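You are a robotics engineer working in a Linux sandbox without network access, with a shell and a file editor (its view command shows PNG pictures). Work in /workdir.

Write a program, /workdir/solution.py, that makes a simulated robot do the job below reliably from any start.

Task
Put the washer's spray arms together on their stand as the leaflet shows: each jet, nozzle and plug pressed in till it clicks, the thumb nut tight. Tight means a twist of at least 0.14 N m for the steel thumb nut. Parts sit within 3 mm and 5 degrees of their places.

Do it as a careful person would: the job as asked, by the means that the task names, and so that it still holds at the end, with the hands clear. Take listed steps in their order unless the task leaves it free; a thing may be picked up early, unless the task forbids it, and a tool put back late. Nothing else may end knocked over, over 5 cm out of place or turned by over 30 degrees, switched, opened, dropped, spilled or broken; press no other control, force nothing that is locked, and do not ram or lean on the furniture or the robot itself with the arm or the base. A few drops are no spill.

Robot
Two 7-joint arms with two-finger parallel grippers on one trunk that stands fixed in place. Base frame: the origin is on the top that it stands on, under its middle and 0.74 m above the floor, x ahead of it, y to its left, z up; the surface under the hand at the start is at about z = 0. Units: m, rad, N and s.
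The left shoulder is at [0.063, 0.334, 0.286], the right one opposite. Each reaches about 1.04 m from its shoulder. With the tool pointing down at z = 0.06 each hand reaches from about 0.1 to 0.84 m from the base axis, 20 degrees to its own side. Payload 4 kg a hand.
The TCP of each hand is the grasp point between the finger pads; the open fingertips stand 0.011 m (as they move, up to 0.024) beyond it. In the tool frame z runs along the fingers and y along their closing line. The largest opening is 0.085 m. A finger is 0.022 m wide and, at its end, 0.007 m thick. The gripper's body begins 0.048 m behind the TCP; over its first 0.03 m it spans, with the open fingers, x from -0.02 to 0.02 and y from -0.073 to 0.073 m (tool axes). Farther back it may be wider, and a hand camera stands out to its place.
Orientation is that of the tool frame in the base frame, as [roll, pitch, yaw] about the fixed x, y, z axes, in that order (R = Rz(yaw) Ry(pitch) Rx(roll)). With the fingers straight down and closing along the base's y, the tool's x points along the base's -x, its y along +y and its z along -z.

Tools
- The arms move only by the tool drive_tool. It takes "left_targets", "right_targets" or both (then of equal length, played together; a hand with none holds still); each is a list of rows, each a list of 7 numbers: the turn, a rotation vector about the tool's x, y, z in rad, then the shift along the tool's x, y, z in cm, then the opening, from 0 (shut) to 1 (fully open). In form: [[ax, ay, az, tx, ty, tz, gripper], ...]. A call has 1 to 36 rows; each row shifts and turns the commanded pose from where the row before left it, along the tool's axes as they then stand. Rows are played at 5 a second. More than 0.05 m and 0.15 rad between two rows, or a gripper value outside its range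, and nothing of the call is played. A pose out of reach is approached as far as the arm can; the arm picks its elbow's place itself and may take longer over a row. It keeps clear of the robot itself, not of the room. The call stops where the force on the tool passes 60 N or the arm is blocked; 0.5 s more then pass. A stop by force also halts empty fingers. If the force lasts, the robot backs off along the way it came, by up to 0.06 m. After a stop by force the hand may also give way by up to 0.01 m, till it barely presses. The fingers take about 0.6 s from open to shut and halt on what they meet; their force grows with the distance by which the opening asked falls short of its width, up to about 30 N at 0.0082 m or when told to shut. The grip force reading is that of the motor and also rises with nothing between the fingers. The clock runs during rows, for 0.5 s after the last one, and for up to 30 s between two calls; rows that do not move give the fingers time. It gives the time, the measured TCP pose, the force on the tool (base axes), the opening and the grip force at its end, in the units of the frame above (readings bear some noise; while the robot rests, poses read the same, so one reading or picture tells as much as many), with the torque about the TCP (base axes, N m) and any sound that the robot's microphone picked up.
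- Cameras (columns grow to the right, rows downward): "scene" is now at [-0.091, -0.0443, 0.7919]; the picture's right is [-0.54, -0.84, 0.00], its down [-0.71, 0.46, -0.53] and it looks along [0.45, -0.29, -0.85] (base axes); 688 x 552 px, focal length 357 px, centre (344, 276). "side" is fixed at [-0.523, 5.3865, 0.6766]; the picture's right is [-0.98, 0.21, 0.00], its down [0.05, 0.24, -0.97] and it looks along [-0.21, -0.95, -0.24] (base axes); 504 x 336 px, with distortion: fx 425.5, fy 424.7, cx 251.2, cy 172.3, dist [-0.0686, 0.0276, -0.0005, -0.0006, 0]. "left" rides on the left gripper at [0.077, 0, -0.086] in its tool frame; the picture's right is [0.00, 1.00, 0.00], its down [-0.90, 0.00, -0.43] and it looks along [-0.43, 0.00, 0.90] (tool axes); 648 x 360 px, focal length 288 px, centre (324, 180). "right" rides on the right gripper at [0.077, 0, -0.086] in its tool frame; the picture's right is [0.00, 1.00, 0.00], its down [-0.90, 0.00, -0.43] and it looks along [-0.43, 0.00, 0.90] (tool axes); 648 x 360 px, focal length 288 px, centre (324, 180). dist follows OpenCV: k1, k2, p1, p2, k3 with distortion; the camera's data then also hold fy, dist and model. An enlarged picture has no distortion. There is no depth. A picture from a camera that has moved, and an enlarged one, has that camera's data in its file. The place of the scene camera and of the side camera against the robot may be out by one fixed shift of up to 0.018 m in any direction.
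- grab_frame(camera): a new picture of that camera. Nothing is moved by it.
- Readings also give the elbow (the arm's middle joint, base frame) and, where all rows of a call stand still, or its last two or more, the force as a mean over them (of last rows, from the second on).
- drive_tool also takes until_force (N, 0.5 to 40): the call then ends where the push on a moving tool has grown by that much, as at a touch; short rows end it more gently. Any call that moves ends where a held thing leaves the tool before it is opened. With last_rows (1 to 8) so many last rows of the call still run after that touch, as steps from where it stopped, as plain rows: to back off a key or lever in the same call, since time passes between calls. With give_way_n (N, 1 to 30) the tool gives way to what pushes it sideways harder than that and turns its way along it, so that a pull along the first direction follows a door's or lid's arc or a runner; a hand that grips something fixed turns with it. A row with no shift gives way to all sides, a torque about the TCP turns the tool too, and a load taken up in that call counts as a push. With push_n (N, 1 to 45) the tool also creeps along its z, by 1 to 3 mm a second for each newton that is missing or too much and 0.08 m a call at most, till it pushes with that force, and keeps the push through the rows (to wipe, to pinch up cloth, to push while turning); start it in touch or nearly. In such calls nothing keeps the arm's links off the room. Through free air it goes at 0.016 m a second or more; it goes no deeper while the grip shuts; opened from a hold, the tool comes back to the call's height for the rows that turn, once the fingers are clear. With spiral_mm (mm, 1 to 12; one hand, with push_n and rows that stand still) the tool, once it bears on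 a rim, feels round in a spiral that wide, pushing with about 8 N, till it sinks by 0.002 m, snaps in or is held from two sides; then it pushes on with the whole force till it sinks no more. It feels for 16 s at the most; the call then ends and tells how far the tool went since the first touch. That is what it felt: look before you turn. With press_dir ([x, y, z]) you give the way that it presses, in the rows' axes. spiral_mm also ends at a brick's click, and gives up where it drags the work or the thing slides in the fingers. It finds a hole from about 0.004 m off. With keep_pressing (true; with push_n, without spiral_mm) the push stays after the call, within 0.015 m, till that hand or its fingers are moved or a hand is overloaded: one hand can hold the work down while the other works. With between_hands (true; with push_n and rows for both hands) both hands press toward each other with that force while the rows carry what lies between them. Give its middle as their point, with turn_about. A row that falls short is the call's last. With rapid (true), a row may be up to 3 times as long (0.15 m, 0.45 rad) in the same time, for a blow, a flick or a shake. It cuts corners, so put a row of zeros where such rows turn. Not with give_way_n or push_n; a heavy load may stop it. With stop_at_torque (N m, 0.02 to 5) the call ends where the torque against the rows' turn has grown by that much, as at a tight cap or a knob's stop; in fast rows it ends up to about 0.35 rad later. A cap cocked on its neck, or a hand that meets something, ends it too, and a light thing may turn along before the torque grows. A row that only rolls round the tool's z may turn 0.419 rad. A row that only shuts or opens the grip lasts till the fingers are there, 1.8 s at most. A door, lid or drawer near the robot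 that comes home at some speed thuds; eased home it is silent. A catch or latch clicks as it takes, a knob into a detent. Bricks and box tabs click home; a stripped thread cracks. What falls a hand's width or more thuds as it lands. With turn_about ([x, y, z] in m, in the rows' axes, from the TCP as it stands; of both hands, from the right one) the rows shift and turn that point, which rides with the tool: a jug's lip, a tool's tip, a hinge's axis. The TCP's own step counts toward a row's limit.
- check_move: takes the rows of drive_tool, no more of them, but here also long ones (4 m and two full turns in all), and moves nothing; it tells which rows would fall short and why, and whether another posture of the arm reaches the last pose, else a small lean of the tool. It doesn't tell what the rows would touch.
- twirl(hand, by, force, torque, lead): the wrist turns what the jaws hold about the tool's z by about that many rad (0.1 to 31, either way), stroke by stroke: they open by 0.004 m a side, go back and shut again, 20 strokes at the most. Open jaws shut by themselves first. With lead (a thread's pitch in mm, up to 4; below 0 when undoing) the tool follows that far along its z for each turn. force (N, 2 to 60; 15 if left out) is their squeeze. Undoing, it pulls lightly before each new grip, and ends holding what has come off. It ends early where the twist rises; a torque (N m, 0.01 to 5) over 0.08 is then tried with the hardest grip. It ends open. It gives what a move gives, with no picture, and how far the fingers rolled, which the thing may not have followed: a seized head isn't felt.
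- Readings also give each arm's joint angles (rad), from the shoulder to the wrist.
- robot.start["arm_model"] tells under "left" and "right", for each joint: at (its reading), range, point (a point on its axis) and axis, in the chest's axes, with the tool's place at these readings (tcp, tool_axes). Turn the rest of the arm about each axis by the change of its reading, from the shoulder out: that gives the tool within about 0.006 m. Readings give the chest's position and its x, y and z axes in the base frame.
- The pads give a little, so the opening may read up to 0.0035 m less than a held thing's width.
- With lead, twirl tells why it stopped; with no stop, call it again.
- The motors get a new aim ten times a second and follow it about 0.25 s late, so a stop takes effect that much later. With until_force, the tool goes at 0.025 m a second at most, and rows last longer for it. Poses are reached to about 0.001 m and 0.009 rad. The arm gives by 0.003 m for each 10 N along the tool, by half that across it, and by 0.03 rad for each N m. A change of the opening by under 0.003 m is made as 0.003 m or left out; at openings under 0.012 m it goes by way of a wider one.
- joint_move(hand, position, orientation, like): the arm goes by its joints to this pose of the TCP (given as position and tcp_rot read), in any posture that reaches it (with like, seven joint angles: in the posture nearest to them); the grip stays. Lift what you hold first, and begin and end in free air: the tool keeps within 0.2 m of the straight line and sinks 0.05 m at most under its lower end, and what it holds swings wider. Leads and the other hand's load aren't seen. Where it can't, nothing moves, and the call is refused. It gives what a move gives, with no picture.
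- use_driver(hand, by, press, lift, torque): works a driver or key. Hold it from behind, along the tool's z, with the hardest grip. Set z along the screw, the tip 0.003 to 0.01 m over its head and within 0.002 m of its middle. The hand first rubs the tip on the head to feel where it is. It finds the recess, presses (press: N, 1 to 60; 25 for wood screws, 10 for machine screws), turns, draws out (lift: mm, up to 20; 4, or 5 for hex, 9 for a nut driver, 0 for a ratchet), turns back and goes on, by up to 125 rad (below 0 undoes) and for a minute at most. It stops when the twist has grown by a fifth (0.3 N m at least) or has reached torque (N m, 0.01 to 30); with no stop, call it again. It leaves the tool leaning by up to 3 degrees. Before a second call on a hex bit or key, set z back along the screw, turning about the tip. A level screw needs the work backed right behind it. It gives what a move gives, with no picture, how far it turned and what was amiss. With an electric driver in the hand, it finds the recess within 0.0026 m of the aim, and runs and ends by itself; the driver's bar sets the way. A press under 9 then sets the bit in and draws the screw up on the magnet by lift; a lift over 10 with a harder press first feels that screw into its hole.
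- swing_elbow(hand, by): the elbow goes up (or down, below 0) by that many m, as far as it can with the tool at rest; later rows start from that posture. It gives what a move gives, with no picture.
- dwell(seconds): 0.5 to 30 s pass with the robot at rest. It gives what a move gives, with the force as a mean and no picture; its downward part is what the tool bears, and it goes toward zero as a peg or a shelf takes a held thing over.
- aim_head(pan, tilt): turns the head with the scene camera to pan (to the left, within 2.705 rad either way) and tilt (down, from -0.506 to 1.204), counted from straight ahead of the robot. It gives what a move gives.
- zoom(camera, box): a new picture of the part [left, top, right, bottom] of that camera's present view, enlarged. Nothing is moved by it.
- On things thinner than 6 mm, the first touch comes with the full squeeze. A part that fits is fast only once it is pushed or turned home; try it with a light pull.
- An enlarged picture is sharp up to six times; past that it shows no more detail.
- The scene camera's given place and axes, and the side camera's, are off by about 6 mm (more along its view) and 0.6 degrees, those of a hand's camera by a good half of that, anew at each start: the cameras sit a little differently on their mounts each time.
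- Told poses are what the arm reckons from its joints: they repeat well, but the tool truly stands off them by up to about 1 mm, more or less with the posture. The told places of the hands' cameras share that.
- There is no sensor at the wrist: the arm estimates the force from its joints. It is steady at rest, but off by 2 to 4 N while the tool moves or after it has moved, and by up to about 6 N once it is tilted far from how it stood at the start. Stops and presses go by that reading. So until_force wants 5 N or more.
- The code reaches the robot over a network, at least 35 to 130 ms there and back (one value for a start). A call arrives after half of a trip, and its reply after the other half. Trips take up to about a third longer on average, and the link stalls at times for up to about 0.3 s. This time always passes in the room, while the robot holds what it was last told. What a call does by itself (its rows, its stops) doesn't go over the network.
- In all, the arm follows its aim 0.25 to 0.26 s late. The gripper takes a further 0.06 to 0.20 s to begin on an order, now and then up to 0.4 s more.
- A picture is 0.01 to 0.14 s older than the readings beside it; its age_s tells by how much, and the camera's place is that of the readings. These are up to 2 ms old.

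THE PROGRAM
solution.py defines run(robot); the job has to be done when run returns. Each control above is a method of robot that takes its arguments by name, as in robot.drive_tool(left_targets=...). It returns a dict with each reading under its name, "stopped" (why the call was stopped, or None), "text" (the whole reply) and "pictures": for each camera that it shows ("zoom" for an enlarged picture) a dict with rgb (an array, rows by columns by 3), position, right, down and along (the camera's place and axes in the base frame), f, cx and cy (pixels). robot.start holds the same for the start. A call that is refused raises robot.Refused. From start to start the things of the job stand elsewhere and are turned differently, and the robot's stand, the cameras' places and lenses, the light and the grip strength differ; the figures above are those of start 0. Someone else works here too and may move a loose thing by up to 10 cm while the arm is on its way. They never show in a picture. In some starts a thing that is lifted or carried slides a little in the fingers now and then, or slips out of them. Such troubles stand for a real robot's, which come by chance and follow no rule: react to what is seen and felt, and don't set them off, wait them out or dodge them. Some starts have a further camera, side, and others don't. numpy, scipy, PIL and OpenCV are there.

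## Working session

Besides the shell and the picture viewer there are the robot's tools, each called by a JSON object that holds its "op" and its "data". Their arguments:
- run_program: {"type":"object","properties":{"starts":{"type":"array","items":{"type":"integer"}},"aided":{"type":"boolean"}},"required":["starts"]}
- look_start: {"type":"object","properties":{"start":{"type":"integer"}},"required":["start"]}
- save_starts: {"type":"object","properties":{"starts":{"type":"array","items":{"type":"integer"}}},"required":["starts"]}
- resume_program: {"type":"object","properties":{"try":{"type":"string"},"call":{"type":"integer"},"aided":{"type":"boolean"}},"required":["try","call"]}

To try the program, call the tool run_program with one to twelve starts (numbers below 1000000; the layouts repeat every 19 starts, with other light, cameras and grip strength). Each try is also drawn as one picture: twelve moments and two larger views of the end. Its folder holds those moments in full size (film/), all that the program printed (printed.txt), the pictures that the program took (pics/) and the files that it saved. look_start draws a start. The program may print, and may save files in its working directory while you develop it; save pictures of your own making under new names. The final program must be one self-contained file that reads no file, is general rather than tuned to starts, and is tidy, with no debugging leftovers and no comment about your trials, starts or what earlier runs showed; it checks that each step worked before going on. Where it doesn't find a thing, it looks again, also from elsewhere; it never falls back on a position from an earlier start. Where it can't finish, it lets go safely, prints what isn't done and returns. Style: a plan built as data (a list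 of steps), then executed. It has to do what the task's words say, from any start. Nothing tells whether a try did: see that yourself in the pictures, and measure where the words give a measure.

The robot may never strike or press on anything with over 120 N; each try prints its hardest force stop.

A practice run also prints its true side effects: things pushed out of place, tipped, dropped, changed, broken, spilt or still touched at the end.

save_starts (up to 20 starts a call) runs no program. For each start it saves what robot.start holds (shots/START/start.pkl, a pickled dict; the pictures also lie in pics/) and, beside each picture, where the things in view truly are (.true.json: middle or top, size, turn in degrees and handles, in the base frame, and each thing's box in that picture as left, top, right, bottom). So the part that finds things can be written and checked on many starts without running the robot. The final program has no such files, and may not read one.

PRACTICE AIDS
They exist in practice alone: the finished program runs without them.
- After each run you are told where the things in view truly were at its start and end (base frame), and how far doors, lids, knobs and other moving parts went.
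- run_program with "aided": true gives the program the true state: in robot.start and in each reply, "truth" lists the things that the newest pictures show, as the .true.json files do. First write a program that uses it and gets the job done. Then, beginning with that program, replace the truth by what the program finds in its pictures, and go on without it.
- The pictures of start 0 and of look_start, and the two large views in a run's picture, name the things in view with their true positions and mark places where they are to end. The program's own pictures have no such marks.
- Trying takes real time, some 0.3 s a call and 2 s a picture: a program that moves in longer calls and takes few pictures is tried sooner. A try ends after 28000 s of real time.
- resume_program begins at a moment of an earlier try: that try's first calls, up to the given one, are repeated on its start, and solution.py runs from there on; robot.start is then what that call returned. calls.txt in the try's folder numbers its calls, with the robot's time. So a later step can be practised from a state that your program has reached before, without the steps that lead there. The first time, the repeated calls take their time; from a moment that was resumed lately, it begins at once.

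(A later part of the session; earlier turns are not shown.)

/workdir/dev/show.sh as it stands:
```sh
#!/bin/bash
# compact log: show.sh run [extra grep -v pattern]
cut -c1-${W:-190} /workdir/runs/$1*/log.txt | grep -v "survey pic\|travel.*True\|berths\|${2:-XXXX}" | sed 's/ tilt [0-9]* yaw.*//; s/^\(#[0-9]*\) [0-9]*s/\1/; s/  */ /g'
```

```bash
cd /workdir; dev/show.sh 026 "feel short 0\|heard: snap\|laid down" | awk '/ seat pic/{s=$0;next} /seated/{print;s="";next} {if(s)print s;s="";print}' | head -170
```

```text
#224 mount [-5.1 1.7 2.5] sup 0.97
#226 STEP blue jet [ 0. 90. 52.] real 28 cpu 10
#233 feel short 1.0 F [-1.6 0.1 0.6] w 28.4
#235 gripped blue jet (0.9,) cost 0.47 w 16.7
#236 REFUSED joint_move it found no way there; nothing moved {'hand': 'left', 'position': [0.38345194958614387, -0.34694355137224, 0.09208083788816583], 'like': [0.8806312135859341, 1.1
#236 travel left False [ 383.5 -345.4 91.9] yaw 60 lean -38 0.8s
#236 REFUSED joint_move it found no way there; nothing moved {'hand': 'left', 'position': [0.37947494990511593, -0.3452962241668047, 0.09208083788816583], 'like': [0.9224608961714152, 0
#237 REFUSED joint_move it found no way there; nothing moved {'hand': 'left', 'position': [0.37947494990511593, -0.3452962241668047, 0.09208083788816583], 'like': [0.9224608961714152, 0
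#237 travel left False [ 379.5 -343.8 91.9] yaw 75 lean -38 1.0s
#237 REFUSED joint_move it found no way there; nothing moved {'hand': 'left', 'position': [0.38686707663490993, -0.3495640705241351, 0.09208083788816583], 'like': [0.8634634304104106, 1
#237 REFUSED joint_move it found no way there; nothing moved {'hand': 'left', 'position': [0.38686707663490993, -0.3495640705241351, 0.12708083788816585], 'like': [0.8634634304104106, 1
#237 REFUSED joint_move it found no way there; nothing moved {'hand': 'left', 'position': [0.42206580844396246, -0.31436533871508254, 0.1547074980102818], 'like': [0.7935762289906461, 1
#237 REFUSED joint_move it found no way there; nothing moved {'hand': 'left', 'position': [0.35321116757923715, -0.27978826035345516, 0.19208083788816585], 'like': [0.832498953822197, 0
#237 travel left False [ 386.9 -348.1 91.9] yaw 45 lean -38 0.7s
#237 REFUSED joint_move it found no way there; nothing moved {'hand': 'left', 'position': [0.3752071035477856, -0.3447343515345429, 0.09208083788816583], 'like': [0.9900640803003454, 0.
#237 REFUSED joint_move it found no way there; nothing moved {'hand': 'left', 'position': [0.3752071035477856, -0.2949558276318476, 0.1547074980102818], 'like': [0.9388890623580554, 0.7
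#237 REFUSED joint_move it found no way there; nothing moved {'hand': 'left', 'position': [0.3752071035477856, -0.3447343515345429, 0.12708083788816585], 'like': [0.9900640803003454, 0.
#241 hold pic 6 sup 0.70 seen 0.88 size -0.1 moved [-0.4 0. -0.4] [-0.1 -0.4 0. ] true [-0.8 -0.7 -1.6]
#241 seat pic 6 sup 0.82 seen 0.13 size -0.4 shift [-0.3 -0.1 0.7] yaw -0.11
#242 REFUSED joint_move it found no way there; nothing moved {'hand': 'left', 'position': [0.3612012632690664, -0.3526108946258492, 0.23189212029848183], 'like': [1.3430406102416423, 0.
#242 travel left False [ 360.8 -351.6 92.2] yaw 150 lean -38 1.6s
#245 hold pic 7 sup 0.69 seen 0.92 size 0.0 moved [0.1 0.4 0.2] [-1.4 -0.4 1.1] true [-0.1 -1.4 -1.3]
#245 seat pic 7 sup 0.71 seen 0.16 size -0.5 shift [-0.5 -0. 0.8] yaw -0.12
#249 feel short 4.1 F [-1.8 0.4 5.9] w 16.7
#249 lowered height 6.5
#255 seated pic 8 sup 0.85 seen 0.96 size -0.3 height 7.4 tilt 2.7 true [-0.2 -1.3 6.5]
#266 seated pic 9 sup 0.77 seen 1.00 size -0.4 height 7.5 tilt 1.3 true [-0.2 -1.3 5.5]
#266 !! the blue jet is not home
#269 seated pic 10 sup 0.76 seen 1.00 size -0.5 height 7.4 tilt 1.2 true [-0.2 -1.3 5.5]
#280 seated pic 11 sup 0.80 seen 1.00 size -0.4 height 7.0 tilt 0.4 true [-0.2 -1.3 5.5]
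#280 !! the blue jet is not home
#283 seated pic 12 sup 0.80 seen 1.00 size -0.7 height 6.5 tilt 0.4 true [-0.2 -1.3 5.5]
#294 seated pic 13 sup 0.90 seen 0.88 size -0.7 height 5.9 tilt 1.7 true [-0.2 -0.3 5.5]
#294 !! the blue jet is not home
#297 seated pic 14 sup 0.91 seen 0.88 size -1.0 height 5.6 tilt 1.8 true [-0.2 -0.3 5.5]
#308 seated pic 15 sup 0.83 seen 1.00 size -0.5 height 6.5 tilt 2.9 true [-0.2 -0.3 4.5]
#308 !! the blue jet is not home
#311 seated pic 16 sup 0.92 seen 0.88 size -0.8 height 5.3 tilt 2.7 true [-0.2 -0.3 4.5]
#322 seated pic 17 sup 0.91 seen 0.89 size -1.1 height 4.6 tilt 4.0 true [-0.2 -0.3 4.5]
#322 !! the blue jet is not home
#325 END real 272 cpu 21
```

```bash
cd /workdir && ls && wc -l src/* dev/* && cat dev/build.sh dev/stop.py dev/hooks.py dev/show.sh
```

```text
dev
dump.py
pics
runs
shots
solution.py
src
start0
    13 src/00_head.py
   108 src/10_geometry.py
   111 src/20_view.py
    98 src/30_solids.py
   106 src/32_shapes.py
   120 src/34_fit.py
   129 src/40_robot_model.py
   101 src/42_router.py
   154 src/50_parts.py
    91 src/52_bench.py
   184 src/54_detect.py
   226 src/60_arm.py
    87 src/62_grasps.py
   101 src/70_scout.py
   165 src/72_planner.py
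    45 src/74_gauges.py
   264 src/80_fitter.py
    76 src/90_plan.py
    44 dev/base0.py
    29 dev/base1.py
     7 dev/build.sh
     8 dev/cal0.py
    28 dev/det0.py
     4 dev/ed.py
    61 dev/env.py
    30 dev/fing.py
   116 dev/hooks.py
    27 dev/iktest.py
    17 dev/jm.py
    23 dev/layouts.py
    51 dev/meas.py
    38 dev/mock.py
    34 dev/mockpatch.py
    13 dev/mont.py
    16 dev/noise.py
    37 dev/partfit.py
    13 dev/phys1.py
    18 dev/phys2.py
    10 dev/phys3.py
    13 dev/phys4.py
    40 dev/physbase.py
     3 dev/show.sh
    25 dev/standfit.py
     2 dev/stop.py
    42 dev/survey_exp.py
    15 dev/t1.py
    17 dev/tri.py
  2960 total
#!/bin/bash
cd /workdir; python3 - "$@" <<'P'
import glob,sys
parts=[open(f).read().strip('\n') for f in sorted(glob.glob('src/*.py'))+sys.argv[1:]]
open('solution.py','w').write(parts[0]+'\n\n'+'\n\n\n'.join(parts[1:])+'\n')
P
python3 -c "import ast;ast.parse(open('/workdir/solution.py').read())"
STOP_AT = None
RESUME=('022',217)
# development hooks: log and state dumps
import pickle, time, io, builtins, traceback, os
np.set_printoptions(precision=1, suppress=True, linewidth=200)
STOP_AT = RESUME = None
class _G: n = 0; log = None; robot = None; arms = []; truth = None; fitter = None; clock = 0; t0 = 0; cpu = 0; pic = -1
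def LOG(*a):
    builtins.print('#%d %.0fs' % (_G.n, _G.clock), *a, file=_G.log); _G.log.flush()
def print(*a):
    builtins.print('#%d' % _G.n, *a); LOG('!!', *a)
class _Proxy:
    def __init__(s, r): s.r = r; s.start = r.start; s.Refused = r.Refused
    def __getattr__(s, name):
        def f(**k):
            try: r = getattr(s.r, name)(**k)
            except s.Refused as e: LOG('REFUSED', name, e, k, [list(a.joints) for a in _G.fitter.arms if a.side == k.get('hand')] if _G.fitter else ''); raise
            _G.n += 1; _G.clock = r.get('clock', _G.clock)
            if r.get('truth') is not None and r.get('pictures'): _G.truth = r['truth']
            if name == 'zoom': _G.pic += 1
            ex = [l for l in r['text'].split('\n') if not any(l.startswith(p) for p in ('clock', 'left_', 'right_', 'chest', 'head', 'right joints', 'left joints'))]
            if name == 'check_move':
                if 'fall short' in r['text']: LOG('check', r['text'][:200])
            elif name != 'zoom' and (ex or name not in ('drive_tool', 'joint_move')): LOG('>>', name, {a: b for a, b in k.items() if 'targets' not in a}, ex)
            return r
        return f
class _P(pickle.Pickler):
    def persistent_id(s, o):
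        if isinstance(o, Kind): return ('kind', o.name)
        if isinstance(o, type) and globals().get(o.__name__) is o and o.__name__ != 'Rotation': return ('cls', o.__name__)
        if isinstance(o, _Proxy) or isinstance(o, np.ndarray) and o.ndim == 3 and o.size > 100000: return ('none', 0)
def dump(tag, **state):
    with open('states.pkl', 'ab') as f: _P(f).dump(dict(tag=tag, n=_G.n, pic=_G.pic, truth=_G.truth, **state))
def bare(view):
    v = copy.copy(view); v.fields = {}; v.rgb = v.smooth = v.log = None; return v
def true_of(kind, p):
    T = [t for t in _G.truth or [] if t['name'].split()[-1] == kind.name.split()[-1] and (kind.form != 'bar' or kind.name in t['name'])]
    if not T: return ''
    t = min(T, key=lambda t: np.linalg.norm(t['centre'] - p)); return 'true %s tilt %s yaw %s' % ((np.array(t['centre']) - p) * 1000, t['tilt'], t['yaw'])
def centre(kind, pose): return pose.out((0, 0, (kind.height + .006 * (kind is WASH_ARM) - kind.stem) / 2))
def wrap_(owner, name, after=None, before=None):
    old = owner[name] if isinstance(owner, dict) else getattr(owner, name)
    def new(*a, **k):
        if before: before(*a, **k)
        t = time.process_time(); r = old(*a, **k)
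        if after: after(r, time.process_time() - t, *a, **k)
        return r
    if isinstance(owner, dict): owner[name] = new
    else: setattr(owner, name, new)
def pose_txt(p): y, l = yaw_and_lean(p); return '%s yaw %.0f lean %.0f' % (p.p * 1000, math.degrees(y), math.degrees(l))
def fit_txt(r): return 'sup %.2f seen %.2f size %.1f' % (r.support, r.seen, r.state[-1] * .7)
def _hold(r, t, arm, view):
    d = arm.held.pose.inverse() * r.pose; k = arm.held.kind
    LOG('  hold pic', _G.pic, fit_txt(r), 'moved', (r.pose.p - arm.held.pose.p) * 1000, np.degrees(turn_of(r.pose.R @ arm.held.pose.R.T)), true_of(k, centre(k, arm.pose * r.pose)))
    dump('hold', view=bare(view), arm=arm, result=r)
def _seat(r, t, bench, view, seat):
    LOG('  seat pic', _G.pic, fit_txt(r), 'shift', (r.pose.p - seat.pose.p) * 1000, 'yaw %.2f' % math.degrees(wrap(r.pose.yaw - seat.pose.yaw)))
    dump('seat', view=bare(view), bench=bench, seat=seat, result=r)
def _seated(r, t, bench, view, seat, most):
    LOG('  seated pic', _G.pic, fit_txt(r[0]), 'height %.1f' % (1000 * r[1]), 'tilt %.1f' % math.degrees(math.acos(min(1, r[0].pose.R[2, 2]))), true_of(seat.kind, centre(seat.kind, seat.pose)))
    dump('seated', view=bare(view), bench=bench, seat=seat, most=most, result=r)
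wrap_(globals(), 'measure_hold', _hold); wrap_(globals(), 'measure_seat', _seat); wrap_(globals(), 'measure_seated', _seated)
wrap_(globals(), 'camera_mount', lambda r, t, p: LOG('mount', (r[0].p - CAMERA_MOUNT.p) * 1000, 'sup %.2f' % r[1]))
wrap_(Arm, 'look', lambda r, t, *a: setattr(r, 'pic', _G.pic))
def _take_in(s, kinds, focus=None): dump('survey', view=bare(s.view), bench=s.bench, focus=focus, kinds=kinds)
def _took(r, t, s, kinds, focus=None):
    extra = ''
    if focus:
        c = [x for x in s.bench.of_kind(focus.kind) if np.linalg.norm(x.middle - focus.middle) < .03]
        extra = ['m%.2f %s %s' % (x.merit, (x.middle - focus.middle) * 1000, true_of(x.kind, centre(x.kind, x.pose))) for x in c]
    LOG('  survey pic', _G.pic, '%.1fs' % t, 'loose', len(s.bench.loose), 'boards', len(s.bench.boards), extra)
wrap_(Survey, 'take_in', _took, _take_in)
wrap_(Arm, 'travel', lambda r, t, a, goal, *x, **k: (t > 1.5 or not r or _G.far) and LOG(' travel', a.side, r, pose_txt(goal), '%.1fs' % t), lambda a, goal, *x, **k: setattr(_G, 'far', not a.pose.is_near(goal, .02, .2)))
wrap_(Arm, 'feel', lambda r, t, a, goal, *x: LOG(' feel short %.1f' % (1000 * r), 'F', a.force, 'w %.1f' % (1000 * a.width)))
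wrap_(Fitter, 'grip', lambda r, t, f, m: LOG(' gripped', m.thing.kind.name, m.grasp.style, 'cost %.2f' % m.cost, 'w %.1f' % (1000 * m.arm.width)))
wrap_(Fitter, 'lay_down', lambda r, t, f, a, b: LOG(' laid down', f.bench.stand.into(f.bench.loose[-1].middle) * 1000))
wrap_(Planner, 'berths', lambda r, t, *a: LOG(' berths', len(r), '%.1fs' % t))
wrap_(Fitter, 'lower', lambda r, t, f, a, s: LOG(' lowered height %.1f' % (1000 * r[1])))
def _step(f, seat):
    _G.fitter = f; LOG('STEP', seat.kind.name, f.bench.stand.into(seat.pose.p) * 1000, 'real %.0f cpu %.0f' % (time.time() - _G.t0, time.process_time()))
    dump('step', fitter=f, seat=seat)
    if STOP_AT is not None and len(f.bench.fitted) >= STOP_AT: raise SystemExit
wrap_(globals(), 'carry_out', None, _step)
def _surveyed(r, t, s, wanted):
    b = s.bench; LOG('stand', b.stand.p * 1000, 'yaw %.2f' % math.degrees(b.stand.yaw), 'leaflet', b.leaflet.p * 1000)
    LOG('found', [(k.name.split()[-1], ['%.2f' % x.merit for x in b.of_kind(k)]) for k in KINDS]); dump('surveyed', scout=s)
    print('counts', [len(b.of_kind(k)) for k in KINDS], len(b.boards))
    if STOP_AT == -1:
        for a in s.arms: a.park()
        p = a.robot.start['pictures']['scene']; px = View(p, told_pose(p)).pixels((b.stand * b.leaflet).out(LEAFLET.creases[:, 0]))
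        a.robot.zoom(camera='scene', box=[float(x) for x in (*np.maximum(px.min(0) - 5, 0), *(px.max(0) + 5))])
        raise SystemExit
wrap_(Scout, 'survey', _surveyed)
class _U(pickle.Unpickler):
    def persistent_load(s, k): return None if k[0] == 'none' else globals()[k[1]] if k[0] == 'cls' else next(x for x in KINDS if x.name == k[1])
def _resume(robot):
    import glob
    with open(glob.glob('/workdir/runs/%s*' % RESUME[0])[0] + '/states.pkl', 'rb') as f:
        while True:
            d = _U(f).load()
            if d['tag'] in ('step', 'surveyed') and d['n'] == RESUME[1]: break
    _G.pic = len(robot.start['pictures']) - 1 if 'zoom' in robot.start['pictures'] else -1
    _G.n = d['n']; old = d.get('fitter'); scout = old.scout if old else d['scout']
    for a in scout.arms: a.robot = robot
    scout = Scout(scout.bench, scout.arms); f = Fitter(scout.bench, scout.arms, scout)
    scout.calibrate()
    if not old: return assemble(f)
    seats = seats_on(f.bench.stand)
    for seat in seats[len(f.bench.fitted):]:
        if not carry_out(f, seat): break
    for a in f.arms: a.park()
_run = run
def run(robot):
    _G.log = open('log.txt', 'w'); _G.t0 = time.time()
    try: _resume(_Proxy(robot)) if RESUME else _run(_Proxy(robot))
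    except SystemExit: pass
    except Exception: LOG(traceback.format_exc()); raise
    finally: LOG('END real %.0f cpu %.0f' % (time.time() - _G.t0, time.process_time()))
#!/bin/bash
# compact log: show.sh run [extra grep -v pattern]
cut -c1-${W:-190} /workdir/runs/$1*/log.txt | grep -v "survey pic\|travel.*True\|berths\|${2:-XXXX}" | sed 's/ tilt [0-9]* yaw.*//; s/^\(#[0-9]*\) [0-9]*s/\1/; s/  */ /g'
```

```bash
cd /workdir && cat src/00_head* src/10_geometry* src/60_arm*
```

```text
"""Put the washer's spray arms together on their stand, as the leaflet shows."""
import copy
import functools
import heapq
import itertools
import math
import re
from collections import namedtuple

import cv2
import numpy as np
from scipy import ndimage
from scipy.spatial.transform import Rotation
# ---------------------------------------------------------------- geometry

UP = np.array([0.0, 0.0, 1.0])
TOOL_DOWN = np.diag([-1.0, 1.0, -1.0])


def unit(v):
    v = np.asarray(v, float)
    return v / (np.linalg.norm(v, axis=-1, keepdims=True) + 1e-12)


def cross(a, b):
    return np.array([a[1] * b[2] - a[2] * b[1], a[2] * b[0] - a[0] * b[2], a[0] * b[1] - a[1] * b[0]])


def angle_between(a, b):
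    normal = cross(a, b)
    return math.atan2(math.sqrt(normal @ normal), a @ b)


def wrap(angle, period=2 * math.pi):
    return (angle + period / 2) % period - period / 2


def heading(angle):
    return np.array([math.cos(angle), math.sin(angle), 0.0])


def turn(vector):
    """The rotation matrix of a rotation vector."""
    return cv2.Rodrigues(np.asarray(vector, float))[0]


def turn_of(matrix):
    """The rotation vector of a rotation matrix."""
    skew = np.array([matrix[2, 1] - matrix[1, 2], matrix[0, 2] - matrix[2, 0], matrix[1, 0] - matrix[0, 1]]) / 2
    sine, cosine = math.sqrt(skew @ skew), (matrix[0, 0] + matrix[1, 1] + matrix[2, 2] - 1) / 2
    if cosine < -0.99:
        return Rotation.from_matrix(matrix).as_rotvec()
    return skew * (math.atan2(sine, cosine) / sine) if sine > 1e-9 else skew


def about_z(angle):
    c, s = math.cos(angle), math.sin(angle)
    return np.array([[c, -s, 0.0], [s, c, 0.0], [0.0, 0.0, 1.0]])


def about_y(angle):
    c, s = math.cos(angle), math.sin(angle)
    return np.array([[c, 0.0, s], [0.0, 1.0, 0.0], [-s, 0.0, c]])


def tool_axes(yaw, lean=0.0):
    """Fingers down, the camera on the side `yaw`; a positive lean lifts the camera's side."""
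    return about_z(yaw + math.pi) @ TOOL_DOWN @ about_y(lean)


class Pose:
    """A frame: its origin p and its axes, the columns of R."""

    def __init__(self, p=(0.0, 0.0, 0.0), R=None):
        self.p = np.array(p, float)
        self.R = np.eye(3) if R is None else R

    def __mul__(self, other):
        return Pose(self.p + self.R @ other.p, self.R @ other.R)

    def inverse(self):
        return Pose(-self.R.T @ self.p, self.R.T)

    def out(self, points):
        """Points of this frame, in the parent frame."""
        return np.asarray(points, float) @ self.R.T + self.p

    def into(self, points):
        """Points of the parent frame, in this frame."""
        return (np.asarray(points, float) - self.p) @ self.R

    def shifted(self, shift):
        return Pose(self.p + shift, self.R)

    def raised(self, height):
        return self.shifted(height * UP)

    def at_height(self, z):
        return self.raised(z - self.p[2])

    def apart(self, other):
        """The distance and the angle between two poses."""
        return np.linalg.norm(other.p - self.p), np.linalg.norm(turn_of(self.R.T @ other.R))

    def is_near(self, other, distance, angle):
        return all(np.less(self.apart(other), (distance, angle)))

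    @property
    def yaw(self):
        return math.atan2(self.R[1, 0], self.R[0, 0])


def flat_pose(x, y, yaw=0.0, z=0.0):
    return Pose((x, y, z), about_z(yaw))


def axis_pose(origin, axis):
    """A frame whose z runs along `axis`, and whose y is level."""
    z = unit(axis)
    y = unit(cross(UP, z)) if abs(z[2]) < 0.9999 else np.array([0.0, 1.0, 0.0])
    return Pose(origin, np.column_stack([cross(y, z), y, z]))
# ---------------------------------------------------------------- one arm

FRAME = np.array([648.0, 360.0])
FOCAL_LENGTH = 288.0


class Setback(Exception):
    """A step did not work this time."""


class Arm:
    """One arm with its hand and camera: plans its ways, drives it and keeps its readings."""

    def __init__(self, robot, side, readings):
        self.robot, self.side, self.readings = robot, side, readings
        chest = Pose(readings["chest position"], np.transpose(readings["chest axes"]))
        self.chain = Chain(readings["arm_model"][side], chest)
        self.foot = drum(Pose((*self.chain.points[0][:2], 0.0)), 0.052, 0.0, self.chain.shoulder[2] + 0.06, 0.006)
        self.mount, self.is_calibrated = CAMERA_MOUNT, False
        self.aim, self.drift = self.measured(), np.zeros(3)
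        self.grip = self.opening = self.width
        self.held = None
        self.clicks = 0
        self.bench = self.other = self.home = None
        self.note_camera(readings["pictures"].get(side))

    # readings

    def reading(self, name):
        return self.readings[f"{self.side}_{name}"]

    def measured(self):
        return Pose(self.reading("position"), Rotation.from_euler("xyz", self.reading("tcp_rot")).as_matrix())

    @property
    def pose(self):
        """Where the tool is, in the frame in which the pictures are measured."""
        return self.aim.shifted(self.drift)

    @property
    def joints(self):
        return np.array(self.reading("joint angles"))

    @property
    def width(self):
        return self.reading("gripper_width")

    @property
    def force(self):
        return np.array(self.reading("force"))

    def call(self, control, **arguments):
        reply = getattr(self.robot, control)(**arguments)
        self.readings.update((key, value) for key, value in reply.items() if key != "pictures")
        self.clicks += bool(re.search("heard:.*(snap|click)", reply["text"]))
        return reply

    # pictures

    def note_camera(self, picture):
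        """The tool's pose as a picture's camera tells it, which is steadier than the tool's own reading."""
        if picture is None:
            return None
        tool = told_pose(picture) * CAMERA_MOUNT.inverse()
        if np.linalg.norm(tool.p - self.aim.p) < 0.005:
            self.drift = tool.p - self.aim.p
        return tool

    def picture(self, box):
        return self.call("zoom", camera=self.side, box=[float(edge) for edge in box])["pictures"]["zoom"]

    def calibrate(self):
        """Find the camera's true place on the hand from the finger pads, wide open and half open."""
        pictures = []
        for opening, box in ((WIDEST, (130, 190, 518, 360)), (0.04, (216, 185, 432, 305))):
            self.set_grip(opening)
            pictures.append((self.picture(box), self.width))
        mount, support = camera_mount(pictures)
        if support > 0.75:
            self.mount, self.is_calibrated = mount, True

    def screen(self):
        """What the robot and its load hide from this hand's camera."""
        hand = finger_solids(self.width) + palm_solids(self.width) + (self.held.solids() if self.held else [])
        return Solids(moved(hand, self.pose) + self.link_solids() + [self.foot, self.other.foot] + self.other.body())

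    def look(self, box):
        picture = self.picture(box)
        return View(picture, self.note_camera(picture) * self.mount, self.screen())

    def frame_pixels(self, pose, points):
        """Where points show in the camera's whole picture with the tool at a pose."""
        local = (pose * self.mount).into(points)
        return FRAME / 2 + FOCAL_LENGTH * local[:, :2] / np.maximum(local[:, 2:], 1e-3)

    def look_at(self, points, border):
        """An enlarged view of the points and of a border round them."""
        points = np.reshape(points, (-1, 3))
        around = (points[:, None] + border * np.vstack([self.pose.R.T, -self.pose.R.T])).reshape(-1, 3)
        pixels = np.clip(self.frame_pixels(self.pose, around), 0.0, FRAME)
        size = FRAME * np.clip((np.ptp(pixels, axis=0) / FRAME).max(), 1 / 6, 1.0)
        corner = np.clip((pixels.min(0) + pixels.max(0) - size) / 2, 0.0, FRAME - size)
        return self.look((*corner, *(corner + size)))

    # room

    def link_solids(self, pose=None):
        """The arm's links as they stand, or as they would with the tool at a pose."""
        links = self.chain.links(self.joints if pose is None else self.chain.posture(pose))[1]
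        return [rod(a - 0.03 * unit(b - a), b + 0.03 * unit(b - a), radius) for a, b, radius in links]

    def body(self, pose=None):
        hand = finger_solids(self.width) + palm_solids(self.width) + wrist_solids()
        return moved(hand, pose or self.pose) + self.link_solids(pose)

    def obstacles(self, extra=(), other_at=None):
        """What the hand, and what the arm's links, have to keep off."""
        shared = self.bench.solids() + list(extra) + [self.other.foot] + moved(self.other.body(other_at), Pose(), 0.015)
        return Solids(shared + [self.foot]), Solids(shared)

    def ease(self, pose, solids):
        """How far the joints are from their ends at a pose, in rad; below zero where the arm cannot take it."""
        joints = self.chain.posture(pose)
        slack = self.chain.slack(joints)
        if slack > 0 and solids.clearance(*link_balls(self.chain.links(joints)[1])) < 0.012:
            return -1.0
        return slack

    # motion

    def rows(self, poses):
        rows, last = [], self.pose
        for pose in poses:
            step = last.inverse() * pose
            rows.append([float(x) for x in (*turn_of(step.R), *(100 * step.p), min(1.0, self.grip / WIDEST))])
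            last = pose
        return rows

    def drive(self, poses, **options):
        """Play poses as rows. Tells why the arm stopped short, or None."""
        for first in range(0, len(poses), 36):
            some = poses[first:first + 36]
            reply = self.call("drive_tool", **{f"{self.side}_targets": self.rows(some)}, **options)
            self.aim = some[-1].shifted(-self.drift)
            stopped = reply["stopped"] or ("out of reach" if "out of reach" in reply["text"] else None)
            if stopped:
                self.resume()
                return stopped
        return None

    def resume(self):
        """Take up the tool's pose after a call that ended somewhere else than its rows."""
        measured = self.measured()
        self.aim = Pose(measured.p, measured.R if self.aim.apart(measured)[1] > 0.012 else self.aim.R)

    def move(self, poses):
        stopped = self.drive(poses)
        if stopped:
            raise Setback(f"the {self.side} arm was stopped: {stopped}")

    def slide(self, goal, step=0.045):
        self.move(straight(self.pose, goal, step))

    def feel(self, goal, force, step=0.004):
        """Go straight to a goal, or as far as to a touch. Tells how far short of the goal the tool is."""
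        self.drive(straight(self.pose, goal, step), until_force=force)
        return float(np.linalg.norm(self.measured().p + self.drift - goal.p))

        self.grip = opening
        self.move([self.pose])
        self.opening = max(self.width, opening)

    def swing(self, way):
        """Go by the joints from stop to stop. Tells whether the robot took all of them."""
        for pose, joints in way:
            aim = pose.shifted(-self.drift)
            try:
                reply = self.call("joint_move", hand=self.side, position=aim.p.tolist(), like=joints.tolist(),
                                  orientation=Rotation.from_matrix(aim.R).as_euler("xyz").tolist())
            except self.robot.Refused:
                return False
            self.aim = aim
            if reply["stopped"]:
                self.resume()
                raise Setback(f"the {self.side} arm was stopped: {reply['stopped']}")
        return True

    def travel(self, goal, opening=None, extra=()):
        """Go to a goal by a safe way, with the fingers at `opening`. False if there is no such way."""
        if opening is not None and self.opening > opening:
            self.set_grip(opening)
        router = Router(self.chain, self.opening, self.held, *self.obstacles(extra))
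        if router.is_straight(self.joints, self.pose, goal):
            self.slide(goal)
        else:
            start, ways = self.aim, itertools.islice(router.ways(self.joints, self.pose, goal), 4)
            if not any(self.aim is start and self.swing(way) for way in ways):
                return False
        if opening is not None and self.grip < opening:
            self.set_grip(opening)
        return True

    def can_slide(self, goal):
        reply = self.call("check_move", **{f"{self.side}_targets": self.rows(straight(self.pose, goal))})
        return "fall short" not in reply["text"]

    def choose_home(self):
        """A high pose beside the work, as far out as the walls allow."""
        shoulder, furniture = self.chain.shoulder, Solids(self.bench.furniture())
        for bearing in math.copysign(1, shoulder[1]) * np.linspace(1.3, -0.2, 7):
            self.home = Pose(shoulder + 0.29 * heading(bearing), tool_axes(bearing)).at_height(0.39)
            if hand_gap(self.home, WIDEST, furniture) > 0.025:
                break

    @property
    def is_parked(self):
        return self.pose.is_near(self.home, 0.02, 0.2)

    def park(self):
        return self.is_parked or self.travel(self.home)

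    def take_turn(self):
        """Have the other arm make room."""
        if not (self.other.park() or (self.park() and self.other.park())):
            raise Setback(f"the {self.other.side} arm finds no way out of the work")
```

```bash
cd /workdir && cat src/80_fitter*
```

```text
# ---------------------------------------------------------------- handling the parts

TOUCH = 8.0
NUT_TORQUE, NUT_PITCH = 0.25, 1.25


class Fitter:
    """Takes parts, lays them down, and fits them."""

    def __init__(self, bench, arms, scout):
        self.bench, self.arms, self.scout = bench, arms, scout
        self.shunned = []
        self.placed = None
        self.clicks_before = 0

    def planner(self, extra=()):
        return Planner(self.bench, self.arms, self.shunned, list(extra) + solids_of(filter(None, [self.placed])))

    @property
    def holder(self):
        return next((arm for arm in self.arms if arm.held), None)

    def approach(self, move, opening=None):
        """Go to a move's hover; a move to which there is no way is shunned from then on."""
        move.arm.take_turn()
        arrived = move.arm.travel(move.hover, opening, solids_of(filter(None, [self.placed])))
        arrived = arrived and move.arm.can_slide(move.pose)
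        if not arrived:
            self.shunned += [move] * 3
        return arrived

    def reach(self, choose, what):
        """Go to the hover of the best move to which there is a way."""
        for _ in range(8):
            move = choose()
            if move is None:
                break
            if self.approach(move, None if move.arm.held else move.opening):
                return move
        raise Setback(f"there is no way to {what}")

    # taking and laying down

    def fetch(self, choose, what):
        """Go to the part that `choose` names, look at it closely, and take it once the picture bears it out."""
        bench, fresh, looker = self.bench, [], None
        for _ in range(8):
            move = choose()
            if move is None:
                break
            arm, thing = move.arm, move.thing
            is_confirmed = thing in fresh and arm is looker and arm.pose.is_near(move.hover, 0.02, 0.45)
            if not self.approach(move, move.opening):
                continue
            if is_confirmed:
                return self.grip(move)
            before, looker = list(bench.loose), arm
            self.scout.take_in([arm.look_at(thing.points, 0.03)], thing)
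            fresh = [one for one in bench.loose if one not in before]
            count = sum(one.kind is thing.kind for one in before)
            if len(bench.of_kind(thing.kind)) < count:
                print(f"the {thing.kind.name} is not where it was: looking round")
                self.scout.search(thing.kind, count, thing.middle)
        raise Setback(f"there is no way to take {what}")

    def grip(self, move):
        arm, name = move.arm, move.thing.kind.name
        if arm.feel(move.pose, TOUCH) > 0.004:
            self.give_up(move, f"the fingers met something by the {name}")
        arm.set_grip(0.0)
        if not -0.0045 < arm.width - move.grasp.width < 0.003:
            arm.set_grip(move.opening)
            self.give_up(move, f"the fingers did not close on the {name}")
        arm.held, arm.opening = held_by(move), move.grasp.width
        self.bench.loose.remove(move.thing)
        arm.slide(arm.pose.shifted(0.03 * unit(move.hover.p - move.pose.p)), 0.015)
        return arm

    def give_up(self, move, reason):
        self.shunned.append(move)
        move.arm.slide(move.hover)
        raise Setback(reason)

    def lay_down(self, arm, berths):
        def choose():
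            planner = self.planner()
            return planner.best(planner.layings(arm, arm.held, arm.opening, berths, arm.pose))

        move = self.reach(choose, f"lay down the {arm.held.kind.name}")
        arm.feel(move.pose, TOUCH)
        arm.held = None
        self.bench.loose.append(move.thing)
        arm.set_grip(move.opening)
        arm.slide(move.hover)

    def shift(self, which, seat, future=()):
        """Lay one of the parts that `which` lists where it lies well for a seat."""
        berths = self.planner(future).berths(seat, which()[0].middle)
        arm = self.fetch(lambda: self.planner().shifting_pick(which(), berths), f"the {seat.kind.name}")
        self.lay_down(arm, berths)

    def take(self, seat):
        """Get a part for a seat into a hand that can fit it; by way of the table where it lies awkwardly."""
        bench, kind = self.bench, seat.kind

        @functools.lru_cache(maxsize=1)
        def berths():
            return self.planner().berths(seat, self.holder.pose.p if self.holder else bench.of_kind(kind)[0].middle)

        def choose():
            planner, things = self.planner(), bench.of_kind(kind)
            direct = planner.direct_pick(things, seat)
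            least = min((cost for cost in planner.seat_costs.values() if cost is not None), default=0.0)
            if not things or direct and direct.cost < least + (4.0 if kind.form == "bar" else 2.6):
                return direct
            return planner.shifting_pick(things, berths()) or direct

        for _ in range(4):
            if not bench.of_kind(kind):
                self.scout.search(kind)
            if not bench.of_kind(kind):
                raise Setback(f"no {kind.name} is to be seen")
            arm, planner = self.fetch(choose, f"the {kind.name}"), self.planner()
            if planner.best(planner.seatings(arm, arm.held, arm.opening, seat)):
                return arm
            self.lay_down(arm, berths())
        raise Setback(f"the {kind.name} cannot be held so that it fits")

    # fitting

    def line_up(self, arm, seat):
        """Bring the held part over its seat, till a picture of both shows it there. Gives the move that is left."""
        kind, error, is_seen = seat.kind, Pose(), False
        for _ in range(8):
            planner = self.planner()
            move = planner.best(planner.seatings(arm, arm.held, arm.opening, seat))
            if move is None:
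                break
            move = move._replace(pose=error * move.pose, hover=error * move.hover)
            is_lined_up = is_seen and arm.pose.is_near(move.hover, 0.002, 0.02 if kind.form == "bar" else 0.05)
            if not self.approach(move):
                continue
            if is_lined_up:
                return move
            mouth = seat.pose.p + UP * (0.0 if kind.form == "peg" else seat_hover(seat) - 0.04)
            view = arm.look_at(np.vstack([arm.pose.out(arm.held.points), mouth]), 0.009)
            hold = measure_hold(arm, view)
            if hold.support > 0.3:
                arm.held = Thing(kind, hold.pose)
            view.screen = arm.screen()
            shown = measure_seat(self.bench, view, seat)
            if shown.support > 0.25:
                turned = about_z(wrap(shown.pose.yaw - seat.pose.yaw) * (kind.form == "bar"))
                error = Pose(shown.pose.p, turned) * Pose(-seat.pose.p)
            is_seen = hold.support > 0.3 and shown.support > 0.25
            if not is_seen:
                self.shunned.append(move)
        raise Setback(f"the {kind.name} could not be lined up")

    def lower(self, arm, seat):
        """Bring the held part down into its hole or on the spindle. Gives the move and the height over the seat."""
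        kind = seat.kind
        for offset in (0.0, 0.0016, -0.0016):
            move = self.line_up(arm, seat)
            aside = offset * heading(yaw_and_lean(move.pose)[0])
            if kind.form == "peg":
                arm.slide(move.hover.shifted(aside - 0.005 * UP))
                arm.feel(move.pose.shifted(aside - 0.003 * UP), 10.0, 0.0015)
            else:
                arm.slide(move.hover.shifted(aside - 0.015 * UP))
                arm.feel(move.pose.shifted(aside * (kind is NUT)), TOUCH, 0.002 if kind is NUT else 0.005)
            height = seat_hover(seat) + arm.measured().p[2] + arm.drift[2] - move.hover.p[2]
            if height < (kind.stem - 0.0018 if kind.form == "peg" else 0.0135 if kind is NUT else 0.005):
                return move, height
            arm.slide(arm.pose.at_height(move.hover.p[2]))
        self.shunned.append(move)
        raise Setback(f"the {kind.name} does not go in")

    def put(self, arm, seat):
        """Leave the held part in its hole or on the spindle."""
        move, height = self.lower(arm, seat)
        self.placed, self.clicks_before, arm.held = Thing(seat.kind, seat.pose.raised(max(height, 0.0))), self.clicks, None
        if seat.kind is NUT:
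            self.tighten(arm)
        arm.set_grip(move.opening)
        arm.slide(move.hover if seat.kind.form != "peg" else arm.pose.raised(0.025))

    def tighten(self, arm):
        for _ in range(6):
            reply = arm.call("twirl", hand=arm.side, by=31.0, force=20.0, torque=NUT_TORQUE, lead=NUT_PITCH)
            arm.resume()
            if reply["stopped"]:
                break

    def gauge(self, arm, seat):
        """Look at the placed part; gives its pose as it shows, and how high it stands over its seat."""
        most = seat.kind.stem + 0.002 if seat.kind.form == "peg" else 0.016
        view = arm.look_at(np.vstack([seat.points, seat.points + most * UP]), 0.01)
        result, height = measure_seated(self.bench, view, seat, most)
        if result.support * min(1.0, result.seen / 0.3) < 0.35:
            self.placed = None
            raise Setback(f"the {seat.kind.name} is not in its place")
        self.placed = Thing(seat.kind, seat.pose.raised(max(height, 0.0)))
        return result.pose, height

    def press(self, seat):
        """Press the placed peg with the shut fingers till it clicks."""
        def choose():
            planner = self.planner()
            return planner.best(planner.presses(self.placed))

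        move = self.reach(choose, f"press the {seat.kind.name}")
        arm, expected = move.arm, self.placed.pose.p
        shown, height = self.gauge(arm, seat)
        touch = move.pose.shifted(shown.p - expected).raised(-0.002)
        arm.slide(touch.raised(0.003))
        rest = arm.force[2]
        for depth in height + np.arange(0.004, 0.016, 0.0015):
            arm.slide(touch.raised(-depth), 0.002)
            if self.clicks > self.clicks_before or arm.force[2] - rest > 36:
                break
        arm.slide(touch.raised(0.026))
        return arm

    @property
    def clicks(self):
        return sum(arm.clicks for arm in self.arms)

    def fit_part(self, seat):
        kind = seat.kind
        if self.placed is None:
            self.put(self.take(seat), seat)
        arm = self.press(seat) if kind.form == "peg" else min(self.arms, key=lambda one: one.pose.apart(seat.pose)[0])
        if self.gauge(arm, seat)[1] > 0.0035 or kind.form == "peg" and self.clicks == self.clicks_before:
            raise Setback(f"the {kind.name} is not home")
        self.placed, self.shunned = None, []
        self.bench.fitted.append(seat)

    def recover(self, seat):
        """Empty the hands after a setback."""
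        arm = self.holder
        if arm is None:
            return
        arm.set_grip(0.0)
        if arm.width > 0.003:
            self.lay_down(arm, self.planner().berths(seat, arm.pose.p))
        else:
            place, arm.held = arm.pose.p, None
            print(f"the {seat.kind.name} has slipped from the fingers")
            self.scout.search(seat.kind, len(self.bench.of_kind(seat.kind)) + 1, place)

    def clear_stand(self, seats):
        """Move away the parts that the assembly would shut in."""
        for kind in KINDS[3:]:
            last = max(number for number, seat in enumerate(seats) if seat.kind is kind)
            future = solids_of(seats[:last])
            for _ in range(6):
                if not self.planner(future).shut_in(kind):
                    break
                try:
                    self.recover(seats[last])
                    self.shift(lambda: self.planner(future).shut_in(kind), seats[last], future)
                except Setback as setback:
                    print(setback)
```

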